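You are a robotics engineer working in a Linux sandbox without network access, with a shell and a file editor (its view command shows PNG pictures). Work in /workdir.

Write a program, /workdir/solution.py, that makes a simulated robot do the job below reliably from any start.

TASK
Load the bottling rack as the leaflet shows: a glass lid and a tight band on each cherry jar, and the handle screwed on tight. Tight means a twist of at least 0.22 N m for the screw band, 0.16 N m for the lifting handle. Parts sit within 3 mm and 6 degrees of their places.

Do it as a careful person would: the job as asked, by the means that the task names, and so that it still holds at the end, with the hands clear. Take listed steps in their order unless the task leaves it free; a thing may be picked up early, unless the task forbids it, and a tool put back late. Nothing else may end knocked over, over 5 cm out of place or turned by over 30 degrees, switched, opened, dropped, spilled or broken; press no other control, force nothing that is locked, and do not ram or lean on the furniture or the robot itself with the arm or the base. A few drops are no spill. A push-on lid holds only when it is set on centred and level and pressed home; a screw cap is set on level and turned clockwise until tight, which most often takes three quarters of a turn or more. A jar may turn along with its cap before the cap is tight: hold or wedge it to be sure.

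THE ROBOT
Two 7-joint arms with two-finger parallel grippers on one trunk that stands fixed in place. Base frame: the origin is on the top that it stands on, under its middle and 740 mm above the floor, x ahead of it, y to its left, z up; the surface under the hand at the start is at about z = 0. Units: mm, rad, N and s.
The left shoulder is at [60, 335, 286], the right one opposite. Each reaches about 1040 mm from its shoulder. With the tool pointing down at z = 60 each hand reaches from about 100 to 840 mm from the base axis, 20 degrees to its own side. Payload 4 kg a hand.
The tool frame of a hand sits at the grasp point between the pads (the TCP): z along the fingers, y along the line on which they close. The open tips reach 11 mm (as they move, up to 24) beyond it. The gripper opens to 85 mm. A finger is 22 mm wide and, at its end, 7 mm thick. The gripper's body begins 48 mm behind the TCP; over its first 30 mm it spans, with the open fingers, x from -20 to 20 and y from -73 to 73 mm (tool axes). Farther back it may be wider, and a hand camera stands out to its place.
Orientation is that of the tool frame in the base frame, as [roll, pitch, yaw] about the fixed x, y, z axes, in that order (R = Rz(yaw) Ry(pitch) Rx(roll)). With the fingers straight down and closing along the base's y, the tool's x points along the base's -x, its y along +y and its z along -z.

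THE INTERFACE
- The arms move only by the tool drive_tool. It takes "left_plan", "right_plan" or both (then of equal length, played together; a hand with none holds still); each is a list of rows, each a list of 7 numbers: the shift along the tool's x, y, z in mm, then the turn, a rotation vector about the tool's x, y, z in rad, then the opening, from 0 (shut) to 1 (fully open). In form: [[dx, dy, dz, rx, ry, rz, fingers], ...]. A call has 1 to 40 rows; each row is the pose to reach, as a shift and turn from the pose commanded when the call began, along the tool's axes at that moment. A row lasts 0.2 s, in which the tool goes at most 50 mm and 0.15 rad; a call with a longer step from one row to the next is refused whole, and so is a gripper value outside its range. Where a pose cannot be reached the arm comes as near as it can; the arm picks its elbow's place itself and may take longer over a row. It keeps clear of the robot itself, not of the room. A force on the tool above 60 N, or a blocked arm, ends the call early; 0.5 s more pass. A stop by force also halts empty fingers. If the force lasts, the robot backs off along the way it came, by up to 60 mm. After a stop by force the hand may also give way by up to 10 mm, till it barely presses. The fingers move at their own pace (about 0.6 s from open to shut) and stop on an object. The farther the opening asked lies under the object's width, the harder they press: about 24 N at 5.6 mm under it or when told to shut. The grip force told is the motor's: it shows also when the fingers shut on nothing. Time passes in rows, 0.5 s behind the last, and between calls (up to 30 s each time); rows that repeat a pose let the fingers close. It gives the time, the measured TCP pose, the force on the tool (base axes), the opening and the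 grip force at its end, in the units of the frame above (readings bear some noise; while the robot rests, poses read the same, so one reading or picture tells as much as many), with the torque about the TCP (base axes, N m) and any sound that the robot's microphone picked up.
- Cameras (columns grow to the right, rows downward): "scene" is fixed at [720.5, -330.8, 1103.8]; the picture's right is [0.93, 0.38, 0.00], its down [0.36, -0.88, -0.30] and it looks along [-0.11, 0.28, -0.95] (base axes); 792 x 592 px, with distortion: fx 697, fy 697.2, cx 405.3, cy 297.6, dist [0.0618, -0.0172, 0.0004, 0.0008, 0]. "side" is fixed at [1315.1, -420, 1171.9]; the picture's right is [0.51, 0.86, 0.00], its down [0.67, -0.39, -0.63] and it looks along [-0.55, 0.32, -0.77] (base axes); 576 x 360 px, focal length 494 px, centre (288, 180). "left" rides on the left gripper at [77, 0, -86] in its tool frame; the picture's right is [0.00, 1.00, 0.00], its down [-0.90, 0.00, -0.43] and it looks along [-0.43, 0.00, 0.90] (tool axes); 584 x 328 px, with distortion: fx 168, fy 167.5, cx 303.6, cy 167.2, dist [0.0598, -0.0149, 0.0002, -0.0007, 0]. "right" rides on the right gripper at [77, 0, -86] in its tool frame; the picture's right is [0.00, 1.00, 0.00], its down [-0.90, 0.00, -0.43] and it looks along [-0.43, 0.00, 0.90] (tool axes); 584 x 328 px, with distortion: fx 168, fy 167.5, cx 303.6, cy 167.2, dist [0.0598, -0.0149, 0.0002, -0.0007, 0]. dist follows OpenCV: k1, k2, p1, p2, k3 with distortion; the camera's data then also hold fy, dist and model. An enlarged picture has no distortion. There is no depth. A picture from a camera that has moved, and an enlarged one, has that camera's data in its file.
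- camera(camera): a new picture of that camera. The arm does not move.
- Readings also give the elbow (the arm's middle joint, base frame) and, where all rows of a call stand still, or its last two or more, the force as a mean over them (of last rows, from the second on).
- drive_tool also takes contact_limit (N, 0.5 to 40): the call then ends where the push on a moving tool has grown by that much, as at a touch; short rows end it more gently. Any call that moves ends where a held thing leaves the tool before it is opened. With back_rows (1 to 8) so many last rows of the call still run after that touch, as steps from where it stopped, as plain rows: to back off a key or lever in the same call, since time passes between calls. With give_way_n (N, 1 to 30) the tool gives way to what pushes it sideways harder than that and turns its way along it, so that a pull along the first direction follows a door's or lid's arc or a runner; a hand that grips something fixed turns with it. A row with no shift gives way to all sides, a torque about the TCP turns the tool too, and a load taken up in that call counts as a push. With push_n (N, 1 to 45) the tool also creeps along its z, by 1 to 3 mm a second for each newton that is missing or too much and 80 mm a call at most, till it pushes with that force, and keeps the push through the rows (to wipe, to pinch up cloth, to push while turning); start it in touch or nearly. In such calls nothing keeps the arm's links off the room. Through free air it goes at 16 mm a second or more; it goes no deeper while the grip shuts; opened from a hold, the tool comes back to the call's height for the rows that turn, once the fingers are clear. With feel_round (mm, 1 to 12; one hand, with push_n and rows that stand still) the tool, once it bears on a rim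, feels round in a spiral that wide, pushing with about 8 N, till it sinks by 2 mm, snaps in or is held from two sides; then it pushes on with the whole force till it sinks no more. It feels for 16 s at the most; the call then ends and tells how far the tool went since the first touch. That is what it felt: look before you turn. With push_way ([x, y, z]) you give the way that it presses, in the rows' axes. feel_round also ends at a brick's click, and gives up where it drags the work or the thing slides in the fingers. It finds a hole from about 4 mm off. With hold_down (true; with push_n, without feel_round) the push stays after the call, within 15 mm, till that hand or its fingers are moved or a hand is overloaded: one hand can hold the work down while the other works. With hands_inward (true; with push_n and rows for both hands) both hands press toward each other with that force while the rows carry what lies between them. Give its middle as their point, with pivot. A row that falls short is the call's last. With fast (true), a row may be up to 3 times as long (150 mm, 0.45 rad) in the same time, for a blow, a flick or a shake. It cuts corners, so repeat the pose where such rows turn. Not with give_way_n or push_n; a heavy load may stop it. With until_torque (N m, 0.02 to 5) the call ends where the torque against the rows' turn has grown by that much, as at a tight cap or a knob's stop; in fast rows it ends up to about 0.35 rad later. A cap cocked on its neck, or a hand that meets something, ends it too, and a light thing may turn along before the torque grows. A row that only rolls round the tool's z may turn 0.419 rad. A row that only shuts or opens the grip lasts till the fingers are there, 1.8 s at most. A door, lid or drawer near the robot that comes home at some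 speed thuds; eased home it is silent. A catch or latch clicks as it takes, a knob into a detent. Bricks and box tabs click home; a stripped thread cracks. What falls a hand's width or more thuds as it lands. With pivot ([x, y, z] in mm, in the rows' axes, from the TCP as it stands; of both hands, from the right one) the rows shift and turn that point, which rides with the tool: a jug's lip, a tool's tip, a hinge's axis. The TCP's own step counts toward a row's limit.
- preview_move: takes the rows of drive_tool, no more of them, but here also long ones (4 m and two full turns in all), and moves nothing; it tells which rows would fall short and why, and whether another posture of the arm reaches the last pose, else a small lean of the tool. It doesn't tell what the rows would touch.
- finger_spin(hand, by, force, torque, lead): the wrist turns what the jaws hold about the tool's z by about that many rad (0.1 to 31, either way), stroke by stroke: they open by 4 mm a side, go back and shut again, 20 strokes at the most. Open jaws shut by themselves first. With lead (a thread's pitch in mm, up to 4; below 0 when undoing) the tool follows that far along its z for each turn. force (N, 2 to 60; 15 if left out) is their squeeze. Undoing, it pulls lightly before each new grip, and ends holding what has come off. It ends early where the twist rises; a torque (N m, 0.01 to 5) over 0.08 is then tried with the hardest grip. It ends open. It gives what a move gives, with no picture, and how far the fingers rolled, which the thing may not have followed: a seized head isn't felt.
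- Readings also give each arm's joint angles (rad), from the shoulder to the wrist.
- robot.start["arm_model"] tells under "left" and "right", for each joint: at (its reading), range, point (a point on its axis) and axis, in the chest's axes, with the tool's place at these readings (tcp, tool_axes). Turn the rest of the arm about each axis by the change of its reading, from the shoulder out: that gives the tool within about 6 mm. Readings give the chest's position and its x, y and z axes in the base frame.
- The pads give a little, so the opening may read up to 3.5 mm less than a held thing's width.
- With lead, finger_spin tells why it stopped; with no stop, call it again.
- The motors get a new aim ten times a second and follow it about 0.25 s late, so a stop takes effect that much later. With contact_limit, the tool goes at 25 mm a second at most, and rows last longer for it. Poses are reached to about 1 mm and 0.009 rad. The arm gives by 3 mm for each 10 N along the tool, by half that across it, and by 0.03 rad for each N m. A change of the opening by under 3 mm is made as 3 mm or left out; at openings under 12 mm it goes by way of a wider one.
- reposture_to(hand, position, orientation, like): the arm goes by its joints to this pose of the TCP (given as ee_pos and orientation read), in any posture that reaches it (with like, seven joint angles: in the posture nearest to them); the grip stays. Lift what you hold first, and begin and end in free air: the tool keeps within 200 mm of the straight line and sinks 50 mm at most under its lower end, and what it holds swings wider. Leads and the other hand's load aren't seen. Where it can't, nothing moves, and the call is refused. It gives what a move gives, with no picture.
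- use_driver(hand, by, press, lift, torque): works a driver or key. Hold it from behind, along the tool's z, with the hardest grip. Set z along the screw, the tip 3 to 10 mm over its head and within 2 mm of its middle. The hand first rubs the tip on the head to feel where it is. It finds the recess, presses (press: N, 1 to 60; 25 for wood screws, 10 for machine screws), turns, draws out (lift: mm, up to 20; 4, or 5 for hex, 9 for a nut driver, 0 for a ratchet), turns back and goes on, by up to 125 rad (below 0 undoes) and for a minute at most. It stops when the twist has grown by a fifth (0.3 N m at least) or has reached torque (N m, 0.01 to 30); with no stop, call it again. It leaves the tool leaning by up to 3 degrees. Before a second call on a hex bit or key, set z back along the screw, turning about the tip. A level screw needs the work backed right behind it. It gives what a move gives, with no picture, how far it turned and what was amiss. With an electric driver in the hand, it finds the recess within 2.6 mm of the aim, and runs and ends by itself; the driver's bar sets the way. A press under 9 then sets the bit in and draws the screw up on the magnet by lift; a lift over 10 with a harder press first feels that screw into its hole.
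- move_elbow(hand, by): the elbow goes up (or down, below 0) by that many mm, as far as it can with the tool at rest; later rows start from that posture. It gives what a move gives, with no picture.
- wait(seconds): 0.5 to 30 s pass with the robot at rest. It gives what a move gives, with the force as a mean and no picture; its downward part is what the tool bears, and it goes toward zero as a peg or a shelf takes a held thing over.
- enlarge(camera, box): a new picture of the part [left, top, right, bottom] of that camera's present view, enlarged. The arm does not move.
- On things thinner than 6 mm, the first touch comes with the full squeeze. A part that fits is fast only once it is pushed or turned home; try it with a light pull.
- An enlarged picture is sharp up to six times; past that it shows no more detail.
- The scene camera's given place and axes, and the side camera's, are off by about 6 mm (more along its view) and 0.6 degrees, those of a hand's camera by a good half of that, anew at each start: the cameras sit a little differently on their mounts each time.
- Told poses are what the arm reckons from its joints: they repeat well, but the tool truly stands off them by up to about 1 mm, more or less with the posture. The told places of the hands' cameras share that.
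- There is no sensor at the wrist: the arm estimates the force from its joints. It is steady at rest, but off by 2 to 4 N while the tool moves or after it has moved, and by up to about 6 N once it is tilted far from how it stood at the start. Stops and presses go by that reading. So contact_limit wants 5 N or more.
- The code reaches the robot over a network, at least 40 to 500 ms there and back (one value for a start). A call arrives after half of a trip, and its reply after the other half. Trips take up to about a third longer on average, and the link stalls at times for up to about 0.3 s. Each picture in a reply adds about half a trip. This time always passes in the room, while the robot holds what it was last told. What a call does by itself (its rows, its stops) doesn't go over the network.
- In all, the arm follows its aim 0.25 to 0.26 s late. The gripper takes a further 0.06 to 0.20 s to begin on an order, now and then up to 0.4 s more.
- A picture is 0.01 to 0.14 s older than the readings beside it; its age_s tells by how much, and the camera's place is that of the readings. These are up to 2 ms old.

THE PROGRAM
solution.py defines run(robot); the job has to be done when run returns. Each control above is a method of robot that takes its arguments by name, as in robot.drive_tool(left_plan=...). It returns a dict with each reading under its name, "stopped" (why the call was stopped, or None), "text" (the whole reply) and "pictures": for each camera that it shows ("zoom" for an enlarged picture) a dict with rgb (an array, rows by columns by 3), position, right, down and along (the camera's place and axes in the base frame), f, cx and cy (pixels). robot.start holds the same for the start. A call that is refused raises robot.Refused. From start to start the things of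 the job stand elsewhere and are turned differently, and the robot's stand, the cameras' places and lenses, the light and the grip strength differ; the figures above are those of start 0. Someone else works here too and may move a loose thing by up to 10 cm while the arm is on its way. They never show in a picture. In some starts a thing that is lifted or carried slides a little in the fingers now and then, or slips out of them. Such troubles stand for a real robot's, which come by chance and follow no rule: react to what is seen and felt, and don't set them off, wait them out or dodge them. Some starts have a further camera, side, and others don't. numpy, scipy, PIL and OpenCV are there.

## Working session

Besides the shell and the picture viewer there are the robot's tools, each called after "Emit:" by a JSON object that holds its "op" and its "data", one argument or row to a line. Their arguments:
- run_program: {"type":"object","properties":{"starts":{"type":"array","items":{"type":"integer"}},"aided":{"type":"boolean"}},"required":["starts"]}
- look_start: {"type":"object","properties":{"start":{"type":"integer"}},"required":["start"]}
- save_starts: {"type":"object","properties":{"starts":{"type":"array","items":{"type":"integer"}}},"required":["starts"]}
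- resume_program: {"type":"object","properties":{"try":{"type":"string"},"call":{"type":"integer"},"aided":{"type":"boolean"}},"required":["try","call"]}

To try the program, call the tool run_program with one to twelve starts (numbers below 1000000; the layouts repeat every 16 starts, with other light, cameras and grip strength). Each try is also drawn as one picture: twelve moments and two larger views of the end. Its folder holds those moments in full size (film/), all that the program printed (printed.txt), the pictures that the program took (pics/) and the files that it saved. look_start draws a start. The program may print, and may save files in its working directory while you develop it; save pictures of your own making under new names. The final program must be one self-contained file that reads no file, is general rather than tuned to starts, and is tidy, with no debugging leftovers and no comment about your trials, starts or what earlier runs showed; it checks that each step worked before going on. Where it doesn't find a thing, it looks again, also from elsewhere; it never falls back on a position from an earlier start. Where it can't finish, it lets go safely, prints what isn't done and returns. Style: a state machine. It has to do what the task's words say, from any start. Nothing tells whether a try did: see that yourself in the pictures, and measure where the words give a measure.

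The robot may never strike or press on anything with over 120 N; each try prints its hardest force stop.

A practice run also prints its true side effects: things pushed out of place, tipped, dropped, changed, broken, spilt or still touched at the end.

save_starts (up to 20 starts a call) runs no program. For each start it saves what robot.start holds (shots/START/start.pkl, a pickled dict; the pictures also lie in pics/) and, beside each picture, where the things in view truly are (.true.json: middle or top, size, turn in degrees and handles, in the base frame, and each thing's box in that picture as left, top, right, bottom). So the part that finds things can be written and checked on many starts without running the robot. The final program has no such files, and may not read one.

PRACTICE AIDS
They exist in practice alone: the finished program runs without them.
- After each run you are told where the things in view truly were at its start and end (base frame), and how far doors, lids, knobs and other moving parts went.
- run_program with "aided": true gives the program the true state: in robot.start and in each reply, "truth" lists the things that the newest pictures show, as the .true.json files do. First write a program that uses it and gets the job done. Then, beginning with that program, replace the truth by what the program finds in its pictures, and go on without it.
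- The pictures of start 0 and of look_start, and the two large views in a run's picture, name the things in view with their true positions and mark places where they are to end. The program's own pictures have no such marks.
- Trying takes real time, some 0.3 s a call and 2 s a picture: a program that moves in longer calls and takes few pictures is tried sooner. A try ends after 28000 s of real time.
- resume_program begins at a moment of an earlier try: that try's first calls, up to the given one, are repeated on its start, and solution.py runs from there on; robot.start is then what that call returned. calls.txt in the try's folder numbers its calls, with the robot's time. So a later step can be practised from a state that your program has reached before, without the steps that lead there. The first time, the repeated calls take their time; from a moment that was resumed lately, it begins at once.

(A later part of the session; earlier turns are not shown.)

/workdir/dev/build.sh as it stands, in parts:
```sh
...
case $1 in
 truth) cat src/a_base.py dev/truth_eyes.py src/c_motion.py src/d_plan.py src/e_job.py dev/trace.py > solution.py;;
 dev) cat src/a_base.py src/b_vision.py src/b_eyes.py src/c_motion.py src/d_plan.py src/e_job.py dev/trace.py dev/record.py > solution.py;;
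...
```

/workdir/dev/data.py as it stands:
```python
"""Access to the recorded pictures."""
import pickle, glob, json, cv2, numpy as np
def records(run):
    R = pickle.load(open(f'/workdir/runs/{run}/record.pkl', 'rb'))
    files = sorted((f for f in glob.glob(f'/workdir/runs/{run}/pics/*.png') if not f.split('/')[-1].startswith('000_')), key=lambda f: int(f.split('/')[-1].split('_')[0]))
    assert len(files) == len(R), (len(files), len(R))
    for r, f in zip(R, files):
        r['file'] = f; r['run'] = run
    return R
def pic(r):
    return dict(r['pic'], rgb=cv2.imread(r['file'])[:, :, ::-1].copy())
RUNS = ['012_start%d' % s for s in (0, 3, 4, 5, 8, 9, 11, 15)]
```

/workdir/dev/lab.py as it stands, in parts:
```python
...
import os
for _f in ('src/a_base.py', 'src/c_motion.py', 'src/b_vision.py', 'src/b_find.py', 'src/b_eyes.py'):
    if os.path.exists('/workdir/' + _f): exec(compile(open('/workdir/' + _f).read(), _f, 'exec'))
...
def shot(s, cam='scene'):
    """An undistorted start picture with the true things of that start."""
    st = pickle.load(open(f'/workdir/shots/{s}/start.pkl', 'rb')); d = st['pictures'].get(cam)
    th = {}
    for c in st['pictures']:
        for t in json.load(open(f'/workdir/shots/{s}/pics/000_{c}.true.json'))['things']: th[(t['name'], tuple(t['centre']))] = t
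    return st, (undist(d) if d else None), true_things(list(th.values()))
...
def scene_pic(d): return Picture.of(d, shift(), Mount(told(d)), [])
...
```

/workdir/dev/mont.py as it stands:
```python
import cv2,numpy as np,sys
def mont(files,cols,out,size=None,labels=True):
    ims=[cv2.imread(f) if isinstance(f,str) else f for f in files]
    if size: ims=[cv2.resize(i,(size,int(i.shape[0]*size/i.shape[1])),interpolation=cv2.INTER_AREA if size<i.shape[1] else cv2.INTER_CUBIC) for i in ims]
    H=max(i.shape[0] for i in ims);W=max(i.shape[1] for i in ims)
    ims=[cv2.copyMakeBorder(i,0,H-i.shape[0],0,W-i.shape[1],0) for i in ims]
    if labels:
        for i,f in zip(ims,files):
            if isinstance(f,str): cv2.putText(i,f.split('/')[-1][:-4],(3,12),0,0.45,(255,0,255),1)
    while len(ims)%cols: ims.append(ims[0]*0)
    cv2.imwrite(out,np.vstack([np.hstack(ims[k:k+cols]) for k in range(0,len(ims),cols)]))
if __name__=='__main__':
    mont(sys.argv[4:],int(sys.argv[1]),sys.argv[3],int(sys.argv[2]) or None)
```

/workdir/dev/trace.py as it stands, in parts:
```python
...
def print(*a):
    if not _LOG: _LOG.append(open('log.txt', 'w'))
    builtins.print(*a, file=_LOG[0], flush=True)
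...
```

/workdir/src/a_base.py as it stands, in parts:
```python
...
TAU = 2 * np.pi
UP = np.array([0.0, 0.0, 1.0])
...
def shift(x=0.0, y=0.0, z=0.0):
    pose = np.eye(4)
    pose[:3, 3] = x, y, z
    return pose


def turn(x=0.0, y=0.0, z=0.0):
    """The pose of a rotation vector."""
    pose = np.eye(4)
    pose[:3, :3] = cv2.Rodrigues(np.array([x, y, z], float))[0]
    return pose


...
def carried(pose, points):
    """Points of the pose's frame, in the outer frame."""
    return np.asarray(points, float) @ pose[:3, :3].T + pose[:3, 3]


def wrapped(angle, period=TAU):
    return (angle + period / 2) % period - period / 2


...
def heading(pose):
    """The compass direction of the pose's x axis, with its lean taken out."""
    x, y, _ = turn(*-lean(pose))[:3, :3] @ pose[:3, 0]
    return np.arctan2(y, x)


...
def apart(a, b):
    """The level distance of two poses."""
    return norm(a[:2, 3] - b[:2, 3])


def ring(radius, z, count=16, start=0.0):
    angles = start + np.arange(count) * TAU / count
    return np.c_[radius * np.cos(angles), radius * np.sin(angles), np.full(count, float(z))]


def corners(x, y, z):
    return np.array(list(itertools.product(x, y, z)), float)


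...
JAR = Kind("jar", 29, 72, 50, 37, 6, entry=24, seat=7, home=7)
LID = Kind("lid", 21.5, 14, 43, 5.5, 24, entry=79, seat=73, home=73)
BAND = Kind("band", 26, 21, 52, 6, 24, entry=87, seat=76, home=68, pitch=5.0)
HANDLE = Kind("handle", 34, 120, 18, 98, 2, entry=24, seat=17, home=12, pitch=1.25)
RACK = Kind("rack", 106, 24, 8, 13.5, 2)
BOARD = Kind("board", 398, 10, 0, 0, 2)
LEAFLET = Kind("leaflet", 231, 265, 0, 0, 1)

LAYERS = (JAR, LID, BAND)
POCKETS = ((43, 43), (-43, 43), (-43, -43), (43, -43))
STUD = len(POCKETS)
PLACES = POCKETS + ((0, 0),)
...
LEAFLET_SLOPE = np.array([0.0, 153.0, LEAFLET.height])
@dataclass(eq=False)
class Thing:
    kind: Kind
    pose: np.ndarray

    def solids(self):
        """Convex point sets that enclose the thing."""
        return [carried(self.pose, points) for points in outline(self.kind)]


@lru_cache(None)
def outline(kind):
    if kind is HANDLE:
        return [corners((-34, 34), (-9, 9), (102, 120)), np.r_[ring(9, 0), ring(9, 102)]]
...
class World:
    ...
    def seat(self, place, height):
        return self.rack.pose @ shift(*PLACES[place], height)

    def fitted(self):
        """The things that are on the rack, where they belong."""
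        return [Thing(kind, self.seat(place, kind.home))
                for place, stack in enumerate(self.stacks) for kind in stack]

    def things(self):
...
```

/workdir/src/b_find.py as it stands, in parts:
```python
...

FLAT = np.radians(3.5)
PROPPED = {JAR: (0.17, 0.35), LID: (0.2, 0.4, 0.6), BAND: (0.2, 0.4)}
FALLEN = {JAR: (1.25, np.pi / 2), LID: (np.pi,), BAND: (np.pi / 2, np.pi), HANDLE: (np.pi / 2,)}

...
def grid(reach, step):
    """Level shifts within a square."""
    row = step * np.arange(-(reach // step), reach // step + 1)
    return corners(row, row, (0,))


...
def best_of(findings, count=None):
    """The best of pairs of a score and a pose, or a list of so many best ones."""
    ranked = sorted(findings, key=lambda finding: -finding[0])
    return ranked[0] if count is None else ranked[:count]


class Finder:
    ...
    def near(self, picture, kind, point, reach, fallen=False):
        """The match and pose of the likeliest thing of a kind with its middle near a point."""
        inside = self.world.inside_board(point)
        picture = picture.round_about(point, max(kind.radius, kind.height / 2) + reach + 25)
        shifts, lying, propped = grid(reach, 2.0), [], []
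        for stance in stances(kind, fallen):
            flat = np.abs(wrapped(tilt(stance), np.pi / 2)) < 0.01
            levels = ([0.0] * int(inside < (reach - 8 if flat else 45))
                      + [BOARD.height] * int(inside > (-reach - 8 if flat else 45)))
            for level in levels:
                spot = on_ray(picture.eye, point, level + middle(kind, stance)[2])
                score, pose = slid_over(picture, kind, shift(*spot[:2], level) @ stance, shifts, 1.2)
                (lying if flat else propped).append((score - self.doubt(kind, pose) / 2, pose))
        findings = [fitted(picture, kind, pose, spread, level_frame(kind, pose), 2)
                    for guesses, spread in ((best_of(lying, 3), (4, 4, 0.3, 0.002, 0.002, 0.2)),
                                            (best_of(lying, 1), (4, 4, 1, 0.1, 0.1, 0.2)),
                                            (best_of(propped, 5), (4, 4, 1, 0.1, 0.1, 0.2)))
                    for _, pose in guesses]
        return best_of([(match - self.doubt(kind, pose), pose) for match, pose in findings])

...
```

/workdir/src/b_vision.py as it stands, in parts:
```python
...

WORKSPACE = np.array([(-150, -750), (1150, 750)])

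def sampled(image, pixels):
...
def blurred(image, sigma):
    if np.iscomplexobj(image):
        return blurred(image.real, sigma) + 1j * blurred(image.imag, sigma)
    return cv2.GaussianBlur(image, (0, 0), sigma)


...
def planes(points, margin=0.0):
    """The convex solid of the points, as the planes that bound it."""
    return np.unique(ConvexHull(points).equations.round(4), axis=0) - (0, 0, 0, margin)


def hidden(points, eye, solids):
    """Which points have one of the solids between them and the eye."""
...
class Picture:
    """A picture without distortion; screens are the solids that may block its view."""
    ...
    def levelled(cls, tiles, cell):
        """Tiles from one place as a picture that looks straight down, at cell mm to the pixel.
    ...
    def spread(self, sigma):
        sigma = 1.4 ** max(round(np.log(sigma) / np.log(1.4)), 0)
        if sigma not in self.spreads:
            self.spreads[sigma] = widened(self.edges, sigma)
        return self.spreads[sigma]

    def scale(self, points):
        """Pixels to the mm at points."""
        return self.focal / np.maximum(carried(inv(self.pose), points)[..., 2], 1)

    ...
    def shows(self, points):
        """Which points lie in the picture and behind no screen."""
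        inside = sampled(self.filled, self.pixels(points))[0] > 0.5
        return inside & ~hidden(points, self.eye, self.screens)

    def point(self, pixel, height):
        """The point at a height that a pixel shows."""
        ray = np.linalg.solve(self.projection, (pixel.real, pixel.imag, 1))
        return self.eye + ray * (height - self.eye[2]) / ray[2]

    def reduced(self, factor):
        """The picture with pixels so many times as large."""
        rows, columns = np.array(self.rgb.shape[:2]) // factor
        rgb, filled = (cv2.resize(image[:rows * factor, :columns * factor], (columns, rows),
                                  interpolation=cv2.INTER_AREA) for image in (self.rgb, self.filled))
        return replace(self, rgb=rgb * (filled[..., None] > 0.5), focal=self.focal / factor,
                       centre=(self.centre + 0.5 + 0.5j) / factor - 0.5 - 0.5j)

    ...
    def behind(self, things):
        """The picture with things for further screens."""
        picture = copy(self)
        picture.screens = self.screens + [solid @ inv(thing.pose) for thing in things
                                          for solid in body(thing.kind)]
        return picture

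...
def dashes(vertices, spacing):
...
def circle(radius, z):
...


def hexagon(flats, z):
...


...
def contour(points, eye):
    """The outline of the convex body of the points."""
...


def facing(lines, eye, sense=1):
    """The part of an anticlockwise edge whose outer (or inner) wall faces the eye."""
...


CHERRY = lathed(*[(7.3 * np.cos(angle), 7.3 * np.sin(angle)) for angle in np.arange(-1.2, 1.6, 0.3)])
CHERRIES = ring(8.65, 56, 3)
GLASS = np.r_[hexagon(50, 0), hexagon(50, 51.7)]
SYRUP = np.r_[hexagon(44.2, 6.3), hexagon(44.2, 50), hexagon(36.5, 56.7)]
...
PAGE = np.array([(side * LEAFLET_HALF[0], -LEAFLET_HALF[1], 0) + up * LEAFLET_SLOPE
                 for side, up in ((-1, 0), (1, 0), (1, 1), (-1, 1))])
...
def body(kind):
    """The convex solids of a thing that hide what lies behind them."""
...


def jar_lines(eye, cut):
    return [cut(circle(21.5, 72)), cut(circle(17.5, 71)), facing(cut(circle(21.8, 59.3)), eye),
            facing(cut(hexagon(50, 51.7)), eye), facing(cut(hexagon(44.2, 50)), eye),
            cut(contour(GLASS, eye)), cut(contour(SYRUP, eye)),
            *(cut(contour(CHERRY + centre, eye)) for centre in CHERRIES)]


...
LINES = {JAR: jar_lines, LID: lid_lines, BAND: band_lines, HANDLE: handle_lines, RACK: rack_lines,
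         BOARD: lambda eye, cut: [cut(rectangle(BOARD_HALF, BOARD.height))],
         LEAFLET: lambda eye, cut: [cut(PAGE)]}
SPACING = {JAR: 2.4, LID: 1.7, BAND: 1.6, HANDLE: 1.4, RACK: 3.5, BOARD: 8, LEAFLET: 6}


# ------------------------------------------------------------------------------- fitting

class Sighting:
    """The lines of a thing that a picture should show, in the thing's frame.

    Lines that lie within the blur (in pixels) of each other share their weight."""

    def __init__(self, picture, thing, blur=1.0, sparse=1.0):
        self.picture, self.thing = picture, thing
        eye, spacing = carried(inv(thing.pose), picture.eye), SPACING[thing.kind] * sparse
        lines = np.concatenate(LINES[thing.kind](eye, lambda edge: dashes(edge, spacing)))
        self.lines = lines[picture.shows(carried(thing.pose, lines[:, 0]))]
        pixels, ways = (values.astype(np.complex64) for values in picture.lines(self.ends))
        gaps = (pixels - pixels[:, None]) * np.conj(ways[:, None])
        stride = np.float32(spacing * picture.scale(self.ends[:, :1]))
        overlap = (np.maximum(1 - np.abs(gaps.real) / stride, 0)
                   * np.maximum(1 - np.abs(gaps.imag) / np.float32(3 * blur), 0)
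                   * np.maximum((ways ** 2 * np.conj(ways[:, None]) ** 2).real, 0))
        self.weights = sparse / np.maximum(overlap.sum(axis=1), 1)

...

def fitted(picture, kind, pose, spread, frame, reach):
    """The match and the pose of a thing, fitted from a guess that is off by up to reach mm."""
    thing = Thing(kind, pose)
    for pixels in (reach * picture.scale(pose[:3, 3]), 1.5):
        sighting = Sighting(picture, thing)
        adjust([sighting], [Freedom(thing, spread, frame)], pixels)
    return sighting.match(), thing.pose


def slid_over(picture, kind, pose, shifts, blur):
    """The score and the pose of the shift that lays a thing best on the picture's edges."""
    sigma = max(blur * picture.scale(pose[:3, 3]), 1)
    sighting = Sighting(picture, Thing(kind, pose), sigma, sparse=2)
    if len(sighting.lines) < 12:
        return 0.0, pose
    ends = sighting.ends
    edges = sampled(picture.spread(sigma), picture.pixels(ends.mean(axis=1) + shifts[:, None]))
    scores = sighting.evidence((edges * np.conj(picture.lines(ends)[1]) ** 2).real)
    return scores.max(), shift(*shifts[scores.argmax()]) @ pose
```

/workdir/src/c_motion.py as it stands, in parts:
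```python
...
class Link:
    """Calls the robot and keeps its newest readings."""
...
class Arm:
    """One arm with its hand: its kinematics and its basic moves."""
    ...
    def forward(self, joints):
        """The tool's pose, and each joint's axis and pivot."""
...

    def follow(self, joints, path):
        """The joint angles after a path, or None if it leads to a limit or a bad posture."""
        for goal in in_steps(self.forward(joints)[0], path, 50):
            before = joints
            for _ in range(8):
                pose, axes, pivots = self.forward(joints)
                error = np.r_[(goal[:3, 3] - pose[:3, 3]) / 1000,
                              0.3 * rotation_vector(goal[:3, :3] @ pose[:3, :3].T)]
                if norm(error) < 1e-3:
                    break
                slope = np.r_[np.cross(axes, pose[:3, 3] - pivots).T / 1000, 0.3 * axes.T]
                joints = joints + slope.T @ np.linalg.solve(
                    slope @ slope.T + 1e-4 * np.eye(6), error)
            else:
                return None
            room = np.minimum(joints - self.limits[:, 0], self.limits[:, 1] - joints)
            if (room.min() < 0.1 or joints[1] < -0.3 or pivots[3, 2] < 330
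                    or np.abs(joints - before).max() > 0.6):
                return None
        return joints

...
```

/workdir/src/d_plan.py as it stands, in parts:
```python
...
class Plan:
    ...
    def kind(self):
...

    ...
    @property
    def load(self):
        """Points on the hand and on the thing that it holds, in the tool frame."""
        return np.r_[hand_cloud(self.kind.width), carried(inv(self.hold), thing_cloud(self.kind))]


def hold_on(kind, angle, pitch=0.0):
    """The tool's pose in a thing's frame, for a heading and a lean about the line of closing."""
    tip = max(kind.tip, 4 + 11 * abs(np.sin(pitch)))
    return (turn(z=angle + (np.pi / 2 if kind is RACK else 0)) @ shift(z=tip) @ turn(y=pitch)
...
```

View /tmp/m.png

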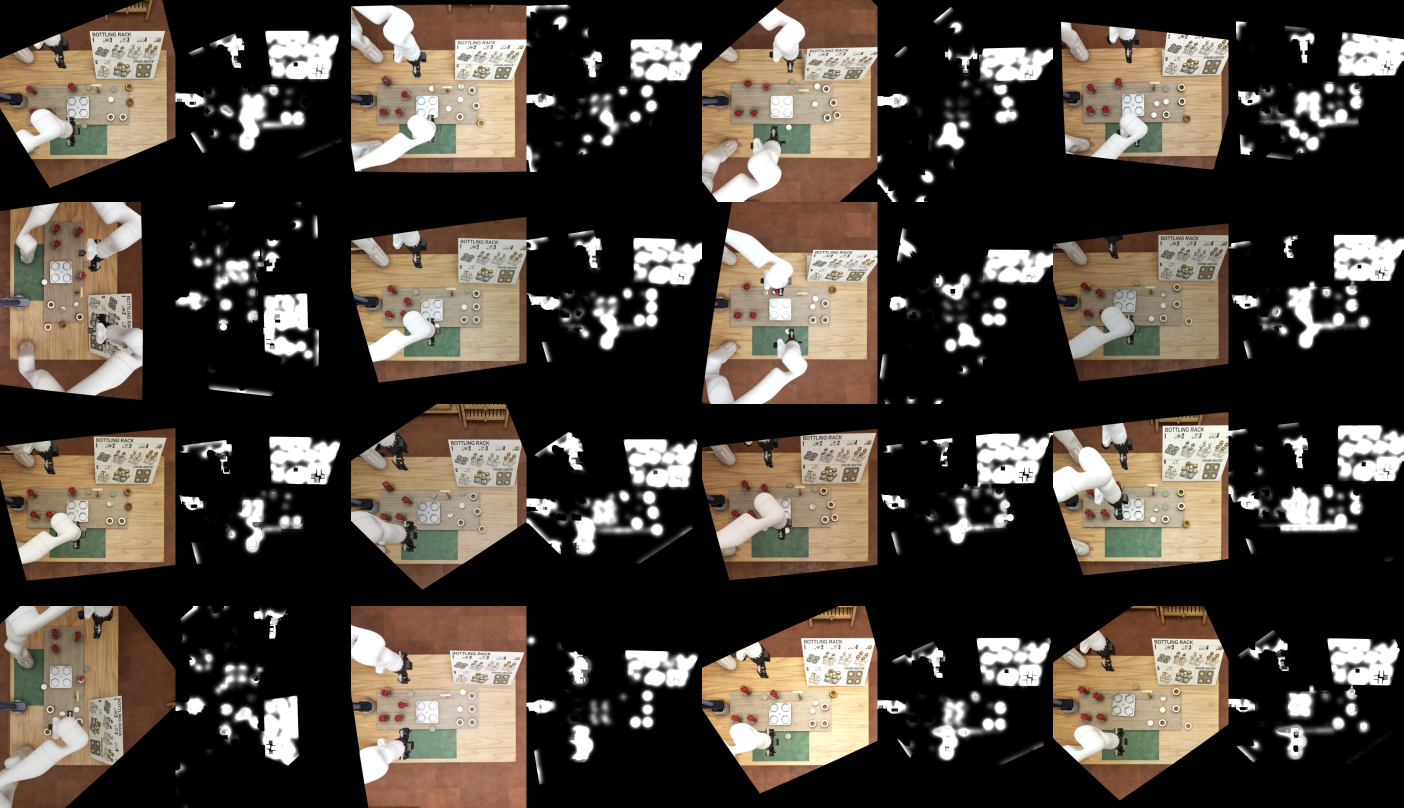

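```bash
cd /workdir && python3 - <<'E'
p='src/a_base.py'; s=open(p).read()
s=s.replace('''class Thing:
    kind: Kind
    pose: np.ndarray
''','''class Thing:
    """A thing in a pose; its load are the things that ride on it, in its frame."""
    kind: Kind
    pose: np.ndarray
    load: tuple = ()
''')
s=s.replace('''    def fitted(self):
        """The things that are on the rack, where they belong."""
        return [Thing(kind, self.seat(place, kind.home))
                for place, stack in enumerate(self.stacks) for kind in stack]
''','''    def load(self):
        """The things that are on the rack, where they belong in its frame."""
        return tuple(Thing(kind, shift(*PLACES[place], kind.home))
                     for place, stack in enumerate(self.stacks) for kind in stack)

    def fitted(self):
        return [Thing(part.kind, self.rack.pose @ part.pose) for part in self.load()]
''')
s=s.replace('''LAYERS = (JAR, LID, BAND)
''','''FLAT = np.radians(3.5)
LAYERS = (JAR, LID, BAND)
''')
open(p,'w').write(s)
for p in ('src/d_plan.py','src/b_find.py'):
    s=open(p).read().replace('FLAT = np.radians(3.5)\n',''); open(p,'w').write(s)

p='src/b_vision.py'; s=open(p).read()
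s=s.replace("(1150, 750)","(1250, 750)")
s=s.replace('''        picture.screens = self.screens + [solid @ inv(thing.pose) for thing in things
                                          for solid in body(thing.kind)]
''','''        picture.screens = self.screens + bodies(things)
''')
s=s.replace('''def jar_lines(eye, cut):
    return [cut(circle(21.5, 72)), cut(circle(17.5, 71)), facing(cut(circle(21.8, 59.3)), eye),
            facing(cut(hexagon(50, 51.7)), eye), facing(cut(hexagon(44.2, 50)), eye),
            cut(contour(GLASS, eye)), cut(contour(SYRUP, eye)),
            *(cut(contour(CHERRY + centre, eye)) for centre in CHERRIES)]
''','''def bodies(things):
    return [solid @ inv(thing.pose) for thing in things for solid in body(thing.kind)]


def glass_lines(eye, cut):
    return [cut(circle(21.5, 72)), cut(circle(17.5, 71)), facing(cut(circle(21.8, 59.3)), eye),
            facing(cut(hexagon(50, 51.7)), eye), facing(cut(hexagon(44.2, 50)), eye),
            cut(contour(GLASS, eye)), cut(contour(SYRUP, eye))]


def jar_lines(eye, cut):
    return glass_lines(eye, cut) + [cut(contour(CHERRY + centre, eye)) for centre in CHERRIES]
''')
s=s.replace('''SPACING = {JAR: 2.4, LID: 1.7, BAND: 1.6, HANDLE: 1.4, RACK: 3.5, BOARD: 8, LEAFLET: 6}
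''','''SPACING = {JAR: 2.4, LID: 1.7, BAND: 1.6, HANDLE: 1.4, RACK: 3.5, BOARD: 8, LEAFLET: 6}


def lines_of(thing, eye, spacing):
    """The lines that an eye sees of a thing and its load, all in the thing's frame.

    A jar in the rack may be turned by a sixth, so its cherries are left out."""
    parts = [Thing(thing.kind, shift()), *thing.load]
    found = []
    for part in parts:
        drawing = glass_lines if part.kind is JAR and thing.load else LINES[part.kind]
        edges = drawing(carried(inv(part.pose), eye), lambda edge: dashes(edge, spacing))
        lines = carried(part.pose, np.concatenate(edges))
        others = bodies(other for other in parts if other is not part)
        found.append(lines[~hidden(lines[:, 0], eye, others)])
    return np.concatenate(found)
''')
s=s.replace('''        lines = np.concatenate(LINES[thing.kind](eye, lambda edge: dashes(edge, spacing)))
''','''        lines = lines_of(thing, eye, spacing)
''')
s=s.replace('''def fitted(picture, kind, pose, spread, frame, reach):
    """The match and the pose of a thing, fitted from a guess that is off by up to reach mm."""
    thing = Thing(kind, pose)
    for pixels in (reach * picture.scale(pose[:3, 3]), 1.5):
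''','''def fitted(picture, guess, spread, frame, reach):
    """The match and the pose of a thing, fitted from a guess that is off by up to reach mm."""
    thing = copy(guess)
    for pixels in (reach * picture.scale(thing.pose[:3, 3]), 1.5):
''')
s=s.replace('''def slid_over(picture, kind, pose, shifts, blur):
    """The score and the pose of the shift that lays a thing best on the picture's edges."""
    sigma = max(blur * picture.scale(pose[:3, 3]), 1)
    sighting = Sighting(picture, Thing(kind, pose), sigma, sparse=2)
    if len(sighting.lines) < 12:
        return 0.0, pose
''','''def slid_over(picture, guess, shifts, blur):
    """The score and the pose of the shift that lays a thing best on the picture's edges."""
    sigma = max(blur * picture.scale(guess.pose[:3, 3]), 1)
    sighting = Sighting(picture, guess, sigma, sparse=2)
    if len(sighting.lines) < 12:
        return 0.0, guess.pose
''').replace("shift(*shifts[scores.argmax()]) @ pose","shift(*shifts[scores.argmax()]) @ guess.pose")
s+='''

def peaks(scores, count, distance):
    """The rows and columns of the highest peaks that lie a distance apart."""
    tops = (scores > 0) & (scores == cv2.dilate(scores, np.ones((2 * distance + 1,) * 2)))
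    return sorted(map(tuple, np.argwhere(tops)), key=lambda top: -scores[top])[:count]


def likenesses(picture, kind, poses, count):
    """Poses where a levelled picture looks most like a thing does from straight above."""
    edges, maps = picture.spread(1.4), []
    eye = UP * (picture.eye[2] - BOARD.height)
    for pose in poses:
        lines = carried(pose, lines_of(Thing(kind, pose), carried(inv(pose), eye), 1.5))
        pixels, ways = picture.lines(lines + picture.eye - eye)
        pixels = np.rint(pixels - picture.centre)
        half = int(np.abs(pixels).max()) + 1
        kernel = np.zeros((2 * half + 1,) * 2, np.complex64)
        np.add.at(kernel, (pixels.imag.astype(int) + half, pixels.real.astype(int) + half),
                  ways ** 2 / len(ways))
        maps.append(sum(cv2.filter2D(part(edges), -1, part(kernel), borderType=cv2.BORDER_CONSTANT)
                        for part in (np.real, np.imag)))
    height, best = BOARD.height + lines[..., 2].mean(), np.argmax(maps, axis=0)
    return [shift(*picture.point(complex(*top[::-1]), height)[:2]) @ poses[best[top]]
            for top in peaks(np.max(maps, axis=0), count, 6)]


def redness(rgb):
    """About 1 on cherries and their syrup, 0 on wood, brass and tiles."""
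    red, green, blue = np.moveaxis(rgb, -1, 0)
    return np.clip(((red - 2 * green + blue) / (red + 20) - 0.3) / 0.2, 0, 1)


def print_density(rgb):
    """About 1 where dark print stands on pale paper."""
    paper = cv2.morphologyEx(blurred(rgb, 0.7), cv2.MORPH_CLOSE, np.ones((13, 13)))
    pale = np.clip((paper.min(axis=2) / (paper.max(axis=2) + 1) - 0.62) / 0.15, 0, 1)
    ink = (rgb.sum(axis=2) < 0.7 * paper.sum(axis=2)) & (rgb[..., 0] > 0)
    return pale * np.minimum(blurred(ink * pale, 9) / 0.08, 1)
'''
open(p,'w').write(s)

p='src/b_find.py'; s=open(p).read()
s=s.replace("slid_over(picture, kind, shift(*spot[:2], level) @ stance, shifts, 1.2)","slid_over(picture, Thing(kind, shift(*spot[:2], level) @ stance), shifts, 1.2)")
s=s.replace("fitted(picture, kind, pose,","fitted(picture, Thing(kind, pose),").replace("slid_over(picture, kind, pose,","slid_over(picture, Thing(kind, pose),")
s+='''

LEVEL = (10, 10, 0.01, 0.0001, 0.0001, 0.1)


def find_board(picture):
    small = picture.reduced(2)
    poses = likenesses(small, BOARD, [turn(z=angle) for angle in np.arange(0, np.pi, 0.03)], 4)
    return best_of([fitted(picture, Thing(BOARD, pose), LEVEL, shift(), 12) for pose in poses])


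def find_leaflet(picture):
    row, column = peaks(blurred(print_density(picture.rgb), 40), 1, 10)[0]
    spot = picture.point(complex(column, row), LEAFLET.height / 2)
    guesses = [shift(*spot[:2]) @ turn(z=angle) @ shift(y=-PAGE[:, 1].mean())
               for angle in np.arange(0, TAU, 0.06)]
    front = np.cross(PAGE[1] - PAGE[0], LEAFLET_SLOPE)
    guesses = [slid_over(picture, Thing(LEAFLET, pose), grid(120, 6), 6) for pose in guesses
               if (carried(inv(pose), picture.eye) - PAGE[0]) @ front > 0]
    return best_of([fitted(picture, Thing(LEAFLET, pose), LEVEL, shift(), 12)
                    for _, pose in best_of(guesses, 6)])
'''
open(p,'w').write(s)
E
cat > /tmp/s3.py <<'E'
exec(open('/workdir/dev/lab.py').read())
ims=[]
for s in range(int(sys.argv[1]),32,2):
    st,d,T=shot(s); t0=time.time(); P=Picture.levelled([scene_pic(d)],2.0)
    mb,B=find_board(P); ml,L=find_leaflet(P); tb=[t for t in T if t.kind is BOARD]; tl=[t for t in T if t.kind is LEAFLET]
    print(s,'%.1fs board %.2f'%(time.time()-t0,mb),B[:2,3].round(),'%.0f'%np.degrees(wrapped(heading(B),np.pi)),'leaflet %.2f'%ml,L[:2,3].round(),'%.0f'%np.degrees(heading(L)),tl[0].pose[:2,3] if tl else '')
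E
export OMP_NUM_THREADS=1; python3 /tmp/s3.py 0 > /tmp/o0 & python3 /tmp/s3.py 1 > /tmp/o1; wait; cat /tmp/o0 /tmp/o1
```

```text
0 2.8s board 0.55 [936. 145.] -90 leaflet 0.87 [778. 261.] 0 [773. 260.]
2 2.9s board 0.44 [416. -24.] -0 leaflet 0.89 [830. 252.] 0 
4 2.8s board 0.66 [ 723. -269.] -0 leaflet 0.73 [824. 254.] 1 [800. 246.]
6 2.4s board 0.61 [445. -12.] 1 leaflet 0.65 [866. 287.] 1 
8 2.7s board 0.54 [318. 228.] 89 leaflet 0.62 [ 600. -148.] -88 [ 610. -155.]
10 2.7s board 0.61 [ 723. -279.] -0 leaflet 0.79 [855. 239.] -1 
12 2.9s board 0.52 [434. -22.] -0 leaflet 0.78 [835. 255.] -0 
14 2.7s board 0.59 [ 702. -269.] 0 leaflet 0.84 [840. 260.] -0 
16 2.5s board 0.60 [ 691. -274.] -0 leaflet 0.67 [763. 247.] -1 
18 2.8s board 0.45 [437. -40.] 1 leaflet 0.87 [847. 232.] -0 
20 2.4s board 0.63 [ 707. -270.] 0 leaflet 0.80 [805. 257.] 1 [800. 246.]
22 2.9s board 0.64 [445. -19.] 0 leaflet 0.43 [ 495. -183.] -180 
24 2.7s board 0.55 [320. 222.] 90 leaflet 0.83 [ 604. -155.] -88 [ 610. -155.]
26 2.7s board 0.65 [ 697. -258.] 1 leaflet 0.70 [824. 263.] -1 
28 2.8s board 0.53 [433. -33.] 0 leaflet 0.81 [837. 255.] 0 
30 2.9s board 0.60 [422. -24.] 0 leaflet 0.84 [840. 262.] -1 
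1 2.6s board 0.63 [ 713. -270.] -0 leaflet 0.65 [840. 259.] 0 
3 3.0s board 0.59 [ 272. -278.] 0 leaflet 0.95 [829. 253.] 1 
5 2.8s board 0.46 [701. -20.] -0 leaflet 0.81 [842. 261.] 2 
7 2.9s board 0.49 [715. -24.] -1 leaflet 0.81 [815. 244.] -2 [805. 243.]
9 2.8s board 0.65 [ 709. -279.] -0 leaflet 0.81 [840. 248.] -2 
11 2.7s board 0.62 [437. -26.] 1 leaflet 0.75 [820. 271.] 1 
13 2.7s board 0.55 [ 287. -260.] -0 leaflet 0.73 [846. 257.] 2 
15 2.7s board 0.51 [428. -30.] 0 leaflet 0.80 [830. 257.] -0 [830. 261.]
17 2.7s board 0.55 [423. -26.] -1 leaflet 0.96 [821. 246.] -1 
19 2.2s board 0.57 [433. -30.] -0 leaflet 0.68 [834. 254.] 0 
21 2.8s board 0.55 [418. -35.] 1 leaflet 0.79 [831. 253.] 3 
23 2.5s board 0.62 [ 703. -265.] -0 leaflet 0.63 [803. 258.] -2 
25 2.8s board 0.58 [425. -14.] -0 leaflet 0.83 [829. 270.] -2 
27 2.6s board 0.61 [942. -37.] 89 leaflet 0.87 [838. 288.] -0 
29 2.8s board 0.53 [708. 309.] 2 leaflet 0.88 [833. 265.] 2 
31 2.7s board 0.60 [ 693. -263.] 0 leaflet 0.85 [820. 265.] -0 
```

```bash
cd /workdir && python3 - <<'E'
p='src/c_motion.py'; s=open(p).read()
s=s.replace('''    def follow(self, joints, path):''','''    def solids(self):
        """Convex point sets that enclose the arm with its hand."""
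        pivots = self.forward(self.joints)[2]
        spine = [(*self.shoulder[:2], 0), *pivots[[1, 3, 5]], carried(self.pose, (0, 0, -30))]
        ball = np.r_[ring(72, 0, 8), ring(42, 58, 4), ring(42, -58, 4)]
        return [np.r_[ball + a, ball + b] for a, b in zip(spine, spine[1:])]

    def follow(self, joints, path):''')
open(p,'w').write(s)
E
cat >> dev/lab.py <<'E'
def arm_screens(st):
    import types
    L = Link(types.SimpleNamespace(start=st))
    return [planes(s) for h in ('left', 'right') for s in Arm(L, h).solids()]
E
cat > /tmp/s3.py <<'E'
exec(open('/workdir/dev/lab.py').read())
for s in range(int(sys.argv[1]),32,2):
    st,d,T=shot(s); t0=time.time(); p=scene_pic(d); p.screens=arm_screens(st); P=Picture.levelled([p],2.0)
    ml,L=find_leaflet(P); P=P.behind([Thing(LEAFLET,L)])
    poses = likenesses(P.reduced(2), BOARD, [turn(z=angle) for angle in np.arange(0, np.pi, 0.03)], 40)
    true=np.array([326,220] if s%16==8 else [430,-24]); out=[]
    for k,pose in enumerate(poses):
        m,B=fitted(P, Thing(BOARD, pose), LEVEL, shift(), 12)
        pts=carried(B,corners(np.linspace(-360,360,30),np.linspace(-135,135,12),(10,))); pts=pts[P.shows(pts)]
        c=sampled(P.rgb,P.pixels(pts))[0]; ch=c[:,1:]/c[:,:1]; med=np.median(ch,0); hom=(norm(ch-med,axis=1)<.05).mean()
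        out.append((norm(B[:2,3]-true)<30,k,m,hom,*med))
    out=np.array(out,float); t=out[out[:,0]==1]; f=out[out[:,0]==0]
    print(s,'L %.2f'%ml,L[:2,3].round(),'true',t[t[:,2].argmax(),1:] if len(t) else None,'false',f[f[:,2].argmax(),2:],f[(f[:,2]*f[:,3]).argmax(),2:])
E
export OMP_NUM_THREADS=1; python3 /tmp/s3.py 0 > /tmp/o0 & python3 /tmp/s3.py 1 > /tmp/o1; wait; cat /tmp/o0 /tmp/o1
```

```text
0 L 0.87 [778. 261.] true [1.   0.49 0.62 0.93 0.79] false [0.62 0.55 1.26 1.02] [0.62 0.55 1.26 1.02]
2 L 0.89 [830. 252.] true [0.   0.45 0.65 0.93 0.82] false [0.65 0.61 0.91 0.76] [0.62 0.82 0.71 0.57]
4 L 0.73 [824. 254.] true [1.   0.6  0.74 0.92 0.8 ] false [0.68 0.49 0.89 0.71] [0.62 0.76 0.88 0.68]
6 L 0.65 [866. 287.] true [0.   0.6  0.71 0.91 0.79] false [0.62 0.78 0.68 0.54] [0.62 0.78 0.68 0.54]
8 L 0.71 [ 601. -148.] true [0.   0.49 0.68 0.87 0.74] false [0.54 0.16 1.16 0.97] [0.52 0.74 0.62 0.44]
10 L 0.79 [855. 239.] true None false [0.65 0.47 0.93 0.79] [0.61 0.81 0.73 0.59]
12 L 0.78 [835. 255.] true [0.   0.54 0.59 0.92 0.81] false [0.57 0.78 0.89 0.72] [0.57 0.78 0.89 0.72]
14 L 0.84 [840. 260.] true [0.   0.46 0.6  0.93 0.79] false [0.64 0.44 0.9  0.74] [0.6  0.84 0.69 0.53]
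16 L 0.67 [763. 247.] true [0.   0.42 0.61 0.88 0.7 ] false [0.66 0.51 0.87 0.66] [0.6  0.96 0.63 0.42]
18 L 0.87 [847. 232.] true [0.   0.46 0.61 0.94 0.84] false [0.57 0.43 1.25 1.07] [0.46 0.93 0.67 0.5 ]
20 L 0.80 [805. 257.] true [2.   0.48 0.73 0.87 0.72] false [0.68 0.48 0.85 0.67] [0.58 1.   0.93 0.86]
22 L 0.46 [444. -64.] true [0.   0.64 0.63 0.94 0.81] false [0.65 0.52 0.67 0.48] [0.55 0.83 1.   0.95]
24 L 0.73 [ 604. -155.] true [0.   0.56 0.65 0.89 0.73] false [0.55 0.15 0.9  0.75] [0.48 0.81 0.6  0.4 ]
26 L 0.70 [824. 263.] true [0.   0.52 0.56 0.92 0.85] false [0.69 0.54 0.91 0.81] [0.59 0.89 0.9  0.79]
28 L 0.81 [837. 255.] true [1.   0.51 0.6  0.91 0.77] false [0.61 0.46 1.19 0.96] [0.61 0.46 1.19 0.96]
30 L 0.84 [840. 262.] true [0.   0.6  0.54 0.91 0.73] false [0.56 0.47 0.9  0.72] [0.42 0.85 0.63 0.42]
1 L 0.65 [840. 259.] true [2.   0.5  0.7  0.91 0.77] false [0.7  0.52 0.88 0.7 ] [0.6  0.74 0.69 0.53]
3 L 0.95 [829. 253.] true [0.   0.47 0.45 0.92 0.76] false [0.61 0.53 1.19 0.92] [0.52 0.86 0.65 0.46]
5 L 0.81 [842. 261.] true [1.   0.45 0.6  0.93 0.85] false [0.57 0.49 1.18 1.02] [0.38 0.91 0.62 0.44]
7 L 0.81 [815. 244.] true [1.   0.48 0.57 0.92 0.81] false [0.58 0.5  1.21 1.  ] [0.52 0.68 0.88 0.72]
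9 L 0.81 [840. 248.] true [1.   0.5  0.54 0.93 0.84] false [0.68 0.51 0.91 0.79] [0.59 0.95 0.69 0.55]
11 L 0.75 [820. 271.] true [0.   0.61 0.56 0.89 0.72] false [0.64 0.5  0.88 0.67] [0.61 0.9  0.64 0.44]
13 L 0.73 [846. 257.] true [3.   0.4  0.57 0.91 0.81] false [0.63 0.52 1.2  1.01] [0.42 0.81 0.63 0.48]
15 L 0.86 [830. 258.] true [0.   0.49 0.71 0.91 0.81] false [0.59 0.73 0.86 0.66] [0.53 0.82 0.62 0.46]
17 L 0.89 [821. 246.] true [0.   0.55 0.68 0.9  0.81] false [0.57 0.77 0.85 0.66] [0.57 0.77 0.85 0.66]
19 L 0.68 [834. 254.] true [0.   0.59 0.79 0.89 0.78] false [0.5  0.69 0.85 0.68] [0.5  0.69 0.85 0.68]
21 L 0.79 [831. 253.] true [0.   0.54 0.57 0.93 0.8 ] false [0.58 0.44 1.21 0.99] [0.42 0.84 0.65 0.47]
23 L 0.63 [803. 258.] true [0.   0.61 0.63 0.89 0.72] false [0.67 0.55 0.86 0.66] [0.6  0.94 0.63 0.44]
25 L 0.83 [829. 270.] true [0.   0.57 0.55 0.93 0.8 ] false [0.57 0.38 1.17 0.94] [0.41 0.89 0.61 0.4 ]
27 L 0.87 [838. 288.] true [0.   0.49 0.6  0.86 0.71] false [0.65 0.55 0.84 0.67] [0.59 0.98 0.61 0.42]
29 L 0.88 [833. 265.] true [0.   0.46 0.51 0.95 0.83] false [0.46 0.2  0.94 0.81] [0.37 0.8  0.67 0.49]
31 L 0.85 [820. 265.] true [0.   0.44 0.69 0.91 0.76] false [0.65 0.52 0.89 0.73] [0.62 0.74 0.87 0.68]
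```

```bash
cd /workdir && python3 - <<'E'
p='src/b_vision.py'; s=open(p).read()
a=s.index('def likenesses'); b=s.index('def redness')
s=s[:a]+'''def likenesses(picture, kind, poses, count, slopes=None):
    """Poses where a levelled picture looks most like a thing does from straight above.

    That goes by the picture's edges, or by slopes that rise outward across the thing's lines."""
    image, maps = picture.spread(1.4) if slopes is None else slopes, []
    eye = UP * (picture.eye[2] - BOARD.height)
    for pose in poses:
        lines = carried(pose, lines_of(Thing(kind, pose), carried(inv(pose), eye), 1.5))
        pixels, ways = picture.lines(lines + picture.eye - eye)
        pixels = np.rint(pixels - picture.centre)
        half = int(np.abs(pixels).max()) + 1
        kernel = np.zeros((2 * half + 1,) * 2, np.complex64)
        np.add.at(kernel, (pixels.imag.astype(int) + half, pixels.real.astype(int) + half),
                  (ways ** 2 if slopes is None else 1j * ways) / len(ways))
        maps.append(sum(cv2.filter2D(part(image), -1, part(kernel), borderType=cv2.BORDER_CONSTANT)
                        for part in (np.real, np.imag)))
    height, best = BOARD.height + lines[..., 2].mean(), np.argmax(maps, axis=0)
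    scores = np.max(maps, axis=0)
    return [(scores[top], shift(*picture.point(complex(*top[::-1]), height)[:2]) @ poses[best[top]])
            for top in peaks(scores, count, 6)]


def warmth_slopes(picture):
    """Toward where the picture gets warmer in colour, as from the board to the table."""
    warmth = blurred(picture.rgb[..., 0] - picture.rgb[..., 2], 1.0) / picture.rgb[..., 0].max()
    slopes = cv2.Scharr(warmth, -1, 1, 0) + 1j * cv2.Scharr(warmth, -1, 0, 1)
    return blurred(slopes / (np.abs(slopes) + 0.3) * picture.filled, 1.0).astype(np.complex64)


'''+s[b:]
open(p,'w').write(s)
E
cat > /tmp/s3.py <<'E'
exec(open('/workdir/dev/lab.py').read())
for s in range(int(sys.argv[1]),32,2):
    st,d,T=shot(s); t0=time.time(); p=scene_pic(d); p.screens=arm_screens(st); P=Picture.levelled([p],2.0); Q=P.reduced(2)
    pr = likenesses(Q, BOARD, [turn(z=angle) for angle in np.arange(0, np.pi, 0.03)], 40, warmth_slopes(Q))
    true=np.array([326,220] if s%16==8 else [430,-24])
    t=[(k,a,b) for k,(a,b) in enumerate(pr) if norm(b[:2,3]-true)<30]; f=[a for a,b in pr if norm(b[:2,3]-true)>30]
    m,B=fitted(P,Thing(BOARD,pr[0][1]),LEVEL,shift(),6)
    print(s,'rank',t[0][0] if t else None,'%.2f false %.2f'%(t[0][1] if t else 0,f[0]),pr[0][1][:2,3].round(),B[:2,3].round(),'%.2f'%m,end=' | ' if s%4<2 else '\n')
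E
export OMP_NUM_THREADS=1; python3 /tmp/s3.py 0 > /tmp/o0 & python3 /tmp/s3.py 1 > /tmp/o1; wait; cat /tmp/o0 /tmp/o1
```

```text
0 rank 0 0.34 false 0.30 [436. -33.] [430. -29.] 0.49 | 2 rank 1 0.44 false 0.50 [988. 300.] [990. 299.] 0.47
4 rank 0 0.34 false 0.29 [444. -18.] [441. -20.] 0.60 | 6 rank 0 0.41 false 0.26 [444. -13.] [445. -13.] 0.56
8 rank 0 0.33 false 0.30 [311. 229.] [318. 229.] 0.50 | 10 rank 0 0.38 false 0.29 [451. -36.] [448. -36.] 0.40
12 rank 17 0.23 false 0.29 [369. -14.] [364. -11.] 0.34 | 14 rank 0 0.39 false 0.32 [431. -28.] [433. -26.] 0.43
16 rank 0 0.36 false 0.29 [427. -33.] [430. -31.] 0.38 | 18 rank 4 0.26 false 0.31 [ 278. -260.] [ 273. -258.] 0.48
20 rank 0 0.34 false 0.32 [430. -22.] [425. -19.] 0.39 | 22 rank 12 0.24 false 0.33 [1032.  432.] [1031.  435.] 0.24
24 rank 1 0.31 false 0.32 [858. 370.] [854. 372.] 0.27 | 26 rank 0 0.39 false 0.34 [421. -15.] [417. -15.] 0.52
28 rank 8 0.26 false 0.28 [971. 360.] [976. 361.] 0.43 | 30 rank 0 0.31 false 0.29 [426. -28.] [422. -24.] 0.60
1 rank 0 0.43 false 0.36 [437. -24.] [437. -21.] 0.50 | 3 rank 27 0.22 false 0.41 [717. 286.] [718. 289.] 0.47
5 rank None 0.00 false 0.31 [ 273. -237.] [ 268. -237.] 0.45 | 7 rank 0 0.36 false 0.26 [441. -24.] [443. -23.] 0.47
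9 rank 3 0.31 false 0.36 [307. 512.] [301. 514.] 0.41 | 11 rank 0 0.31 false 0.27 [434. -25.] [437. -26.] 0.61
13 rank 1 0.27 false 0.28 [ 293. -229.] [ 287. -231.] 0.47 | 15 rank 3 0.27 false 0.28 [ 805. -467.] [ 800. -469.] 0.25
17 rank 0 0.31 false 0.27 [416. -27.] [415. -25.] 0.49 | 19 rank 0 0.49 false 0.30 [436. -34.] [433. -30.] 0.56
21 rank 5 0.24 false 0.28 [ 270. -255.] [ 264. -257.] 0.47 | 23 rank 0 0.46 false 0.30 [429. -16.] [425. -11.] 0.61
25 rank 3 0.28 false 0.30 [874. 394.] [876. 397.] 0.19 | 27 rank 0 0.38 false 0.32 [435.  -9.] [435.  -5.] 0.49
29 rank 8 0.27 false 0.43 [975. 313.] [976. 318.] 0.56 | 31 rank 0 0.34 false 0.31 [423. -20.] [424. -19.] 0.42
```

```bash
cd /workdir && cat > /tmp/s4.py <<'E'
exec(open('/workdir/dev/lab.py').read())
ims=[]
for s in (3,5,12,22,29,9):
    st,d,T=shot(s); p=scene_pic(d); P=Picture.levelled([p],2.0); c=blurred(P.rgb,1)[200:600,60:560]
    f=np.log(c[...,2]+1)-np.log(c[...,1]+1); g=np.log(c[...,1]+1)-np.log(c[...,0]+1)
    row=[c[...,::-1],np.dstack([(f+.4)*600]*3)]
    ims.append(cv2.resize(np.hstack(row).clip(0,255).astype(np.uint8),None,fx=.7,fy=.7,interpolation=cv2.INTER_AREA))
mont(ims,2,'/tmp/m.png')
E
OMP_NUM_THREADS=1 python3 /tmp/s4.py
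```

```text
(no output)
```

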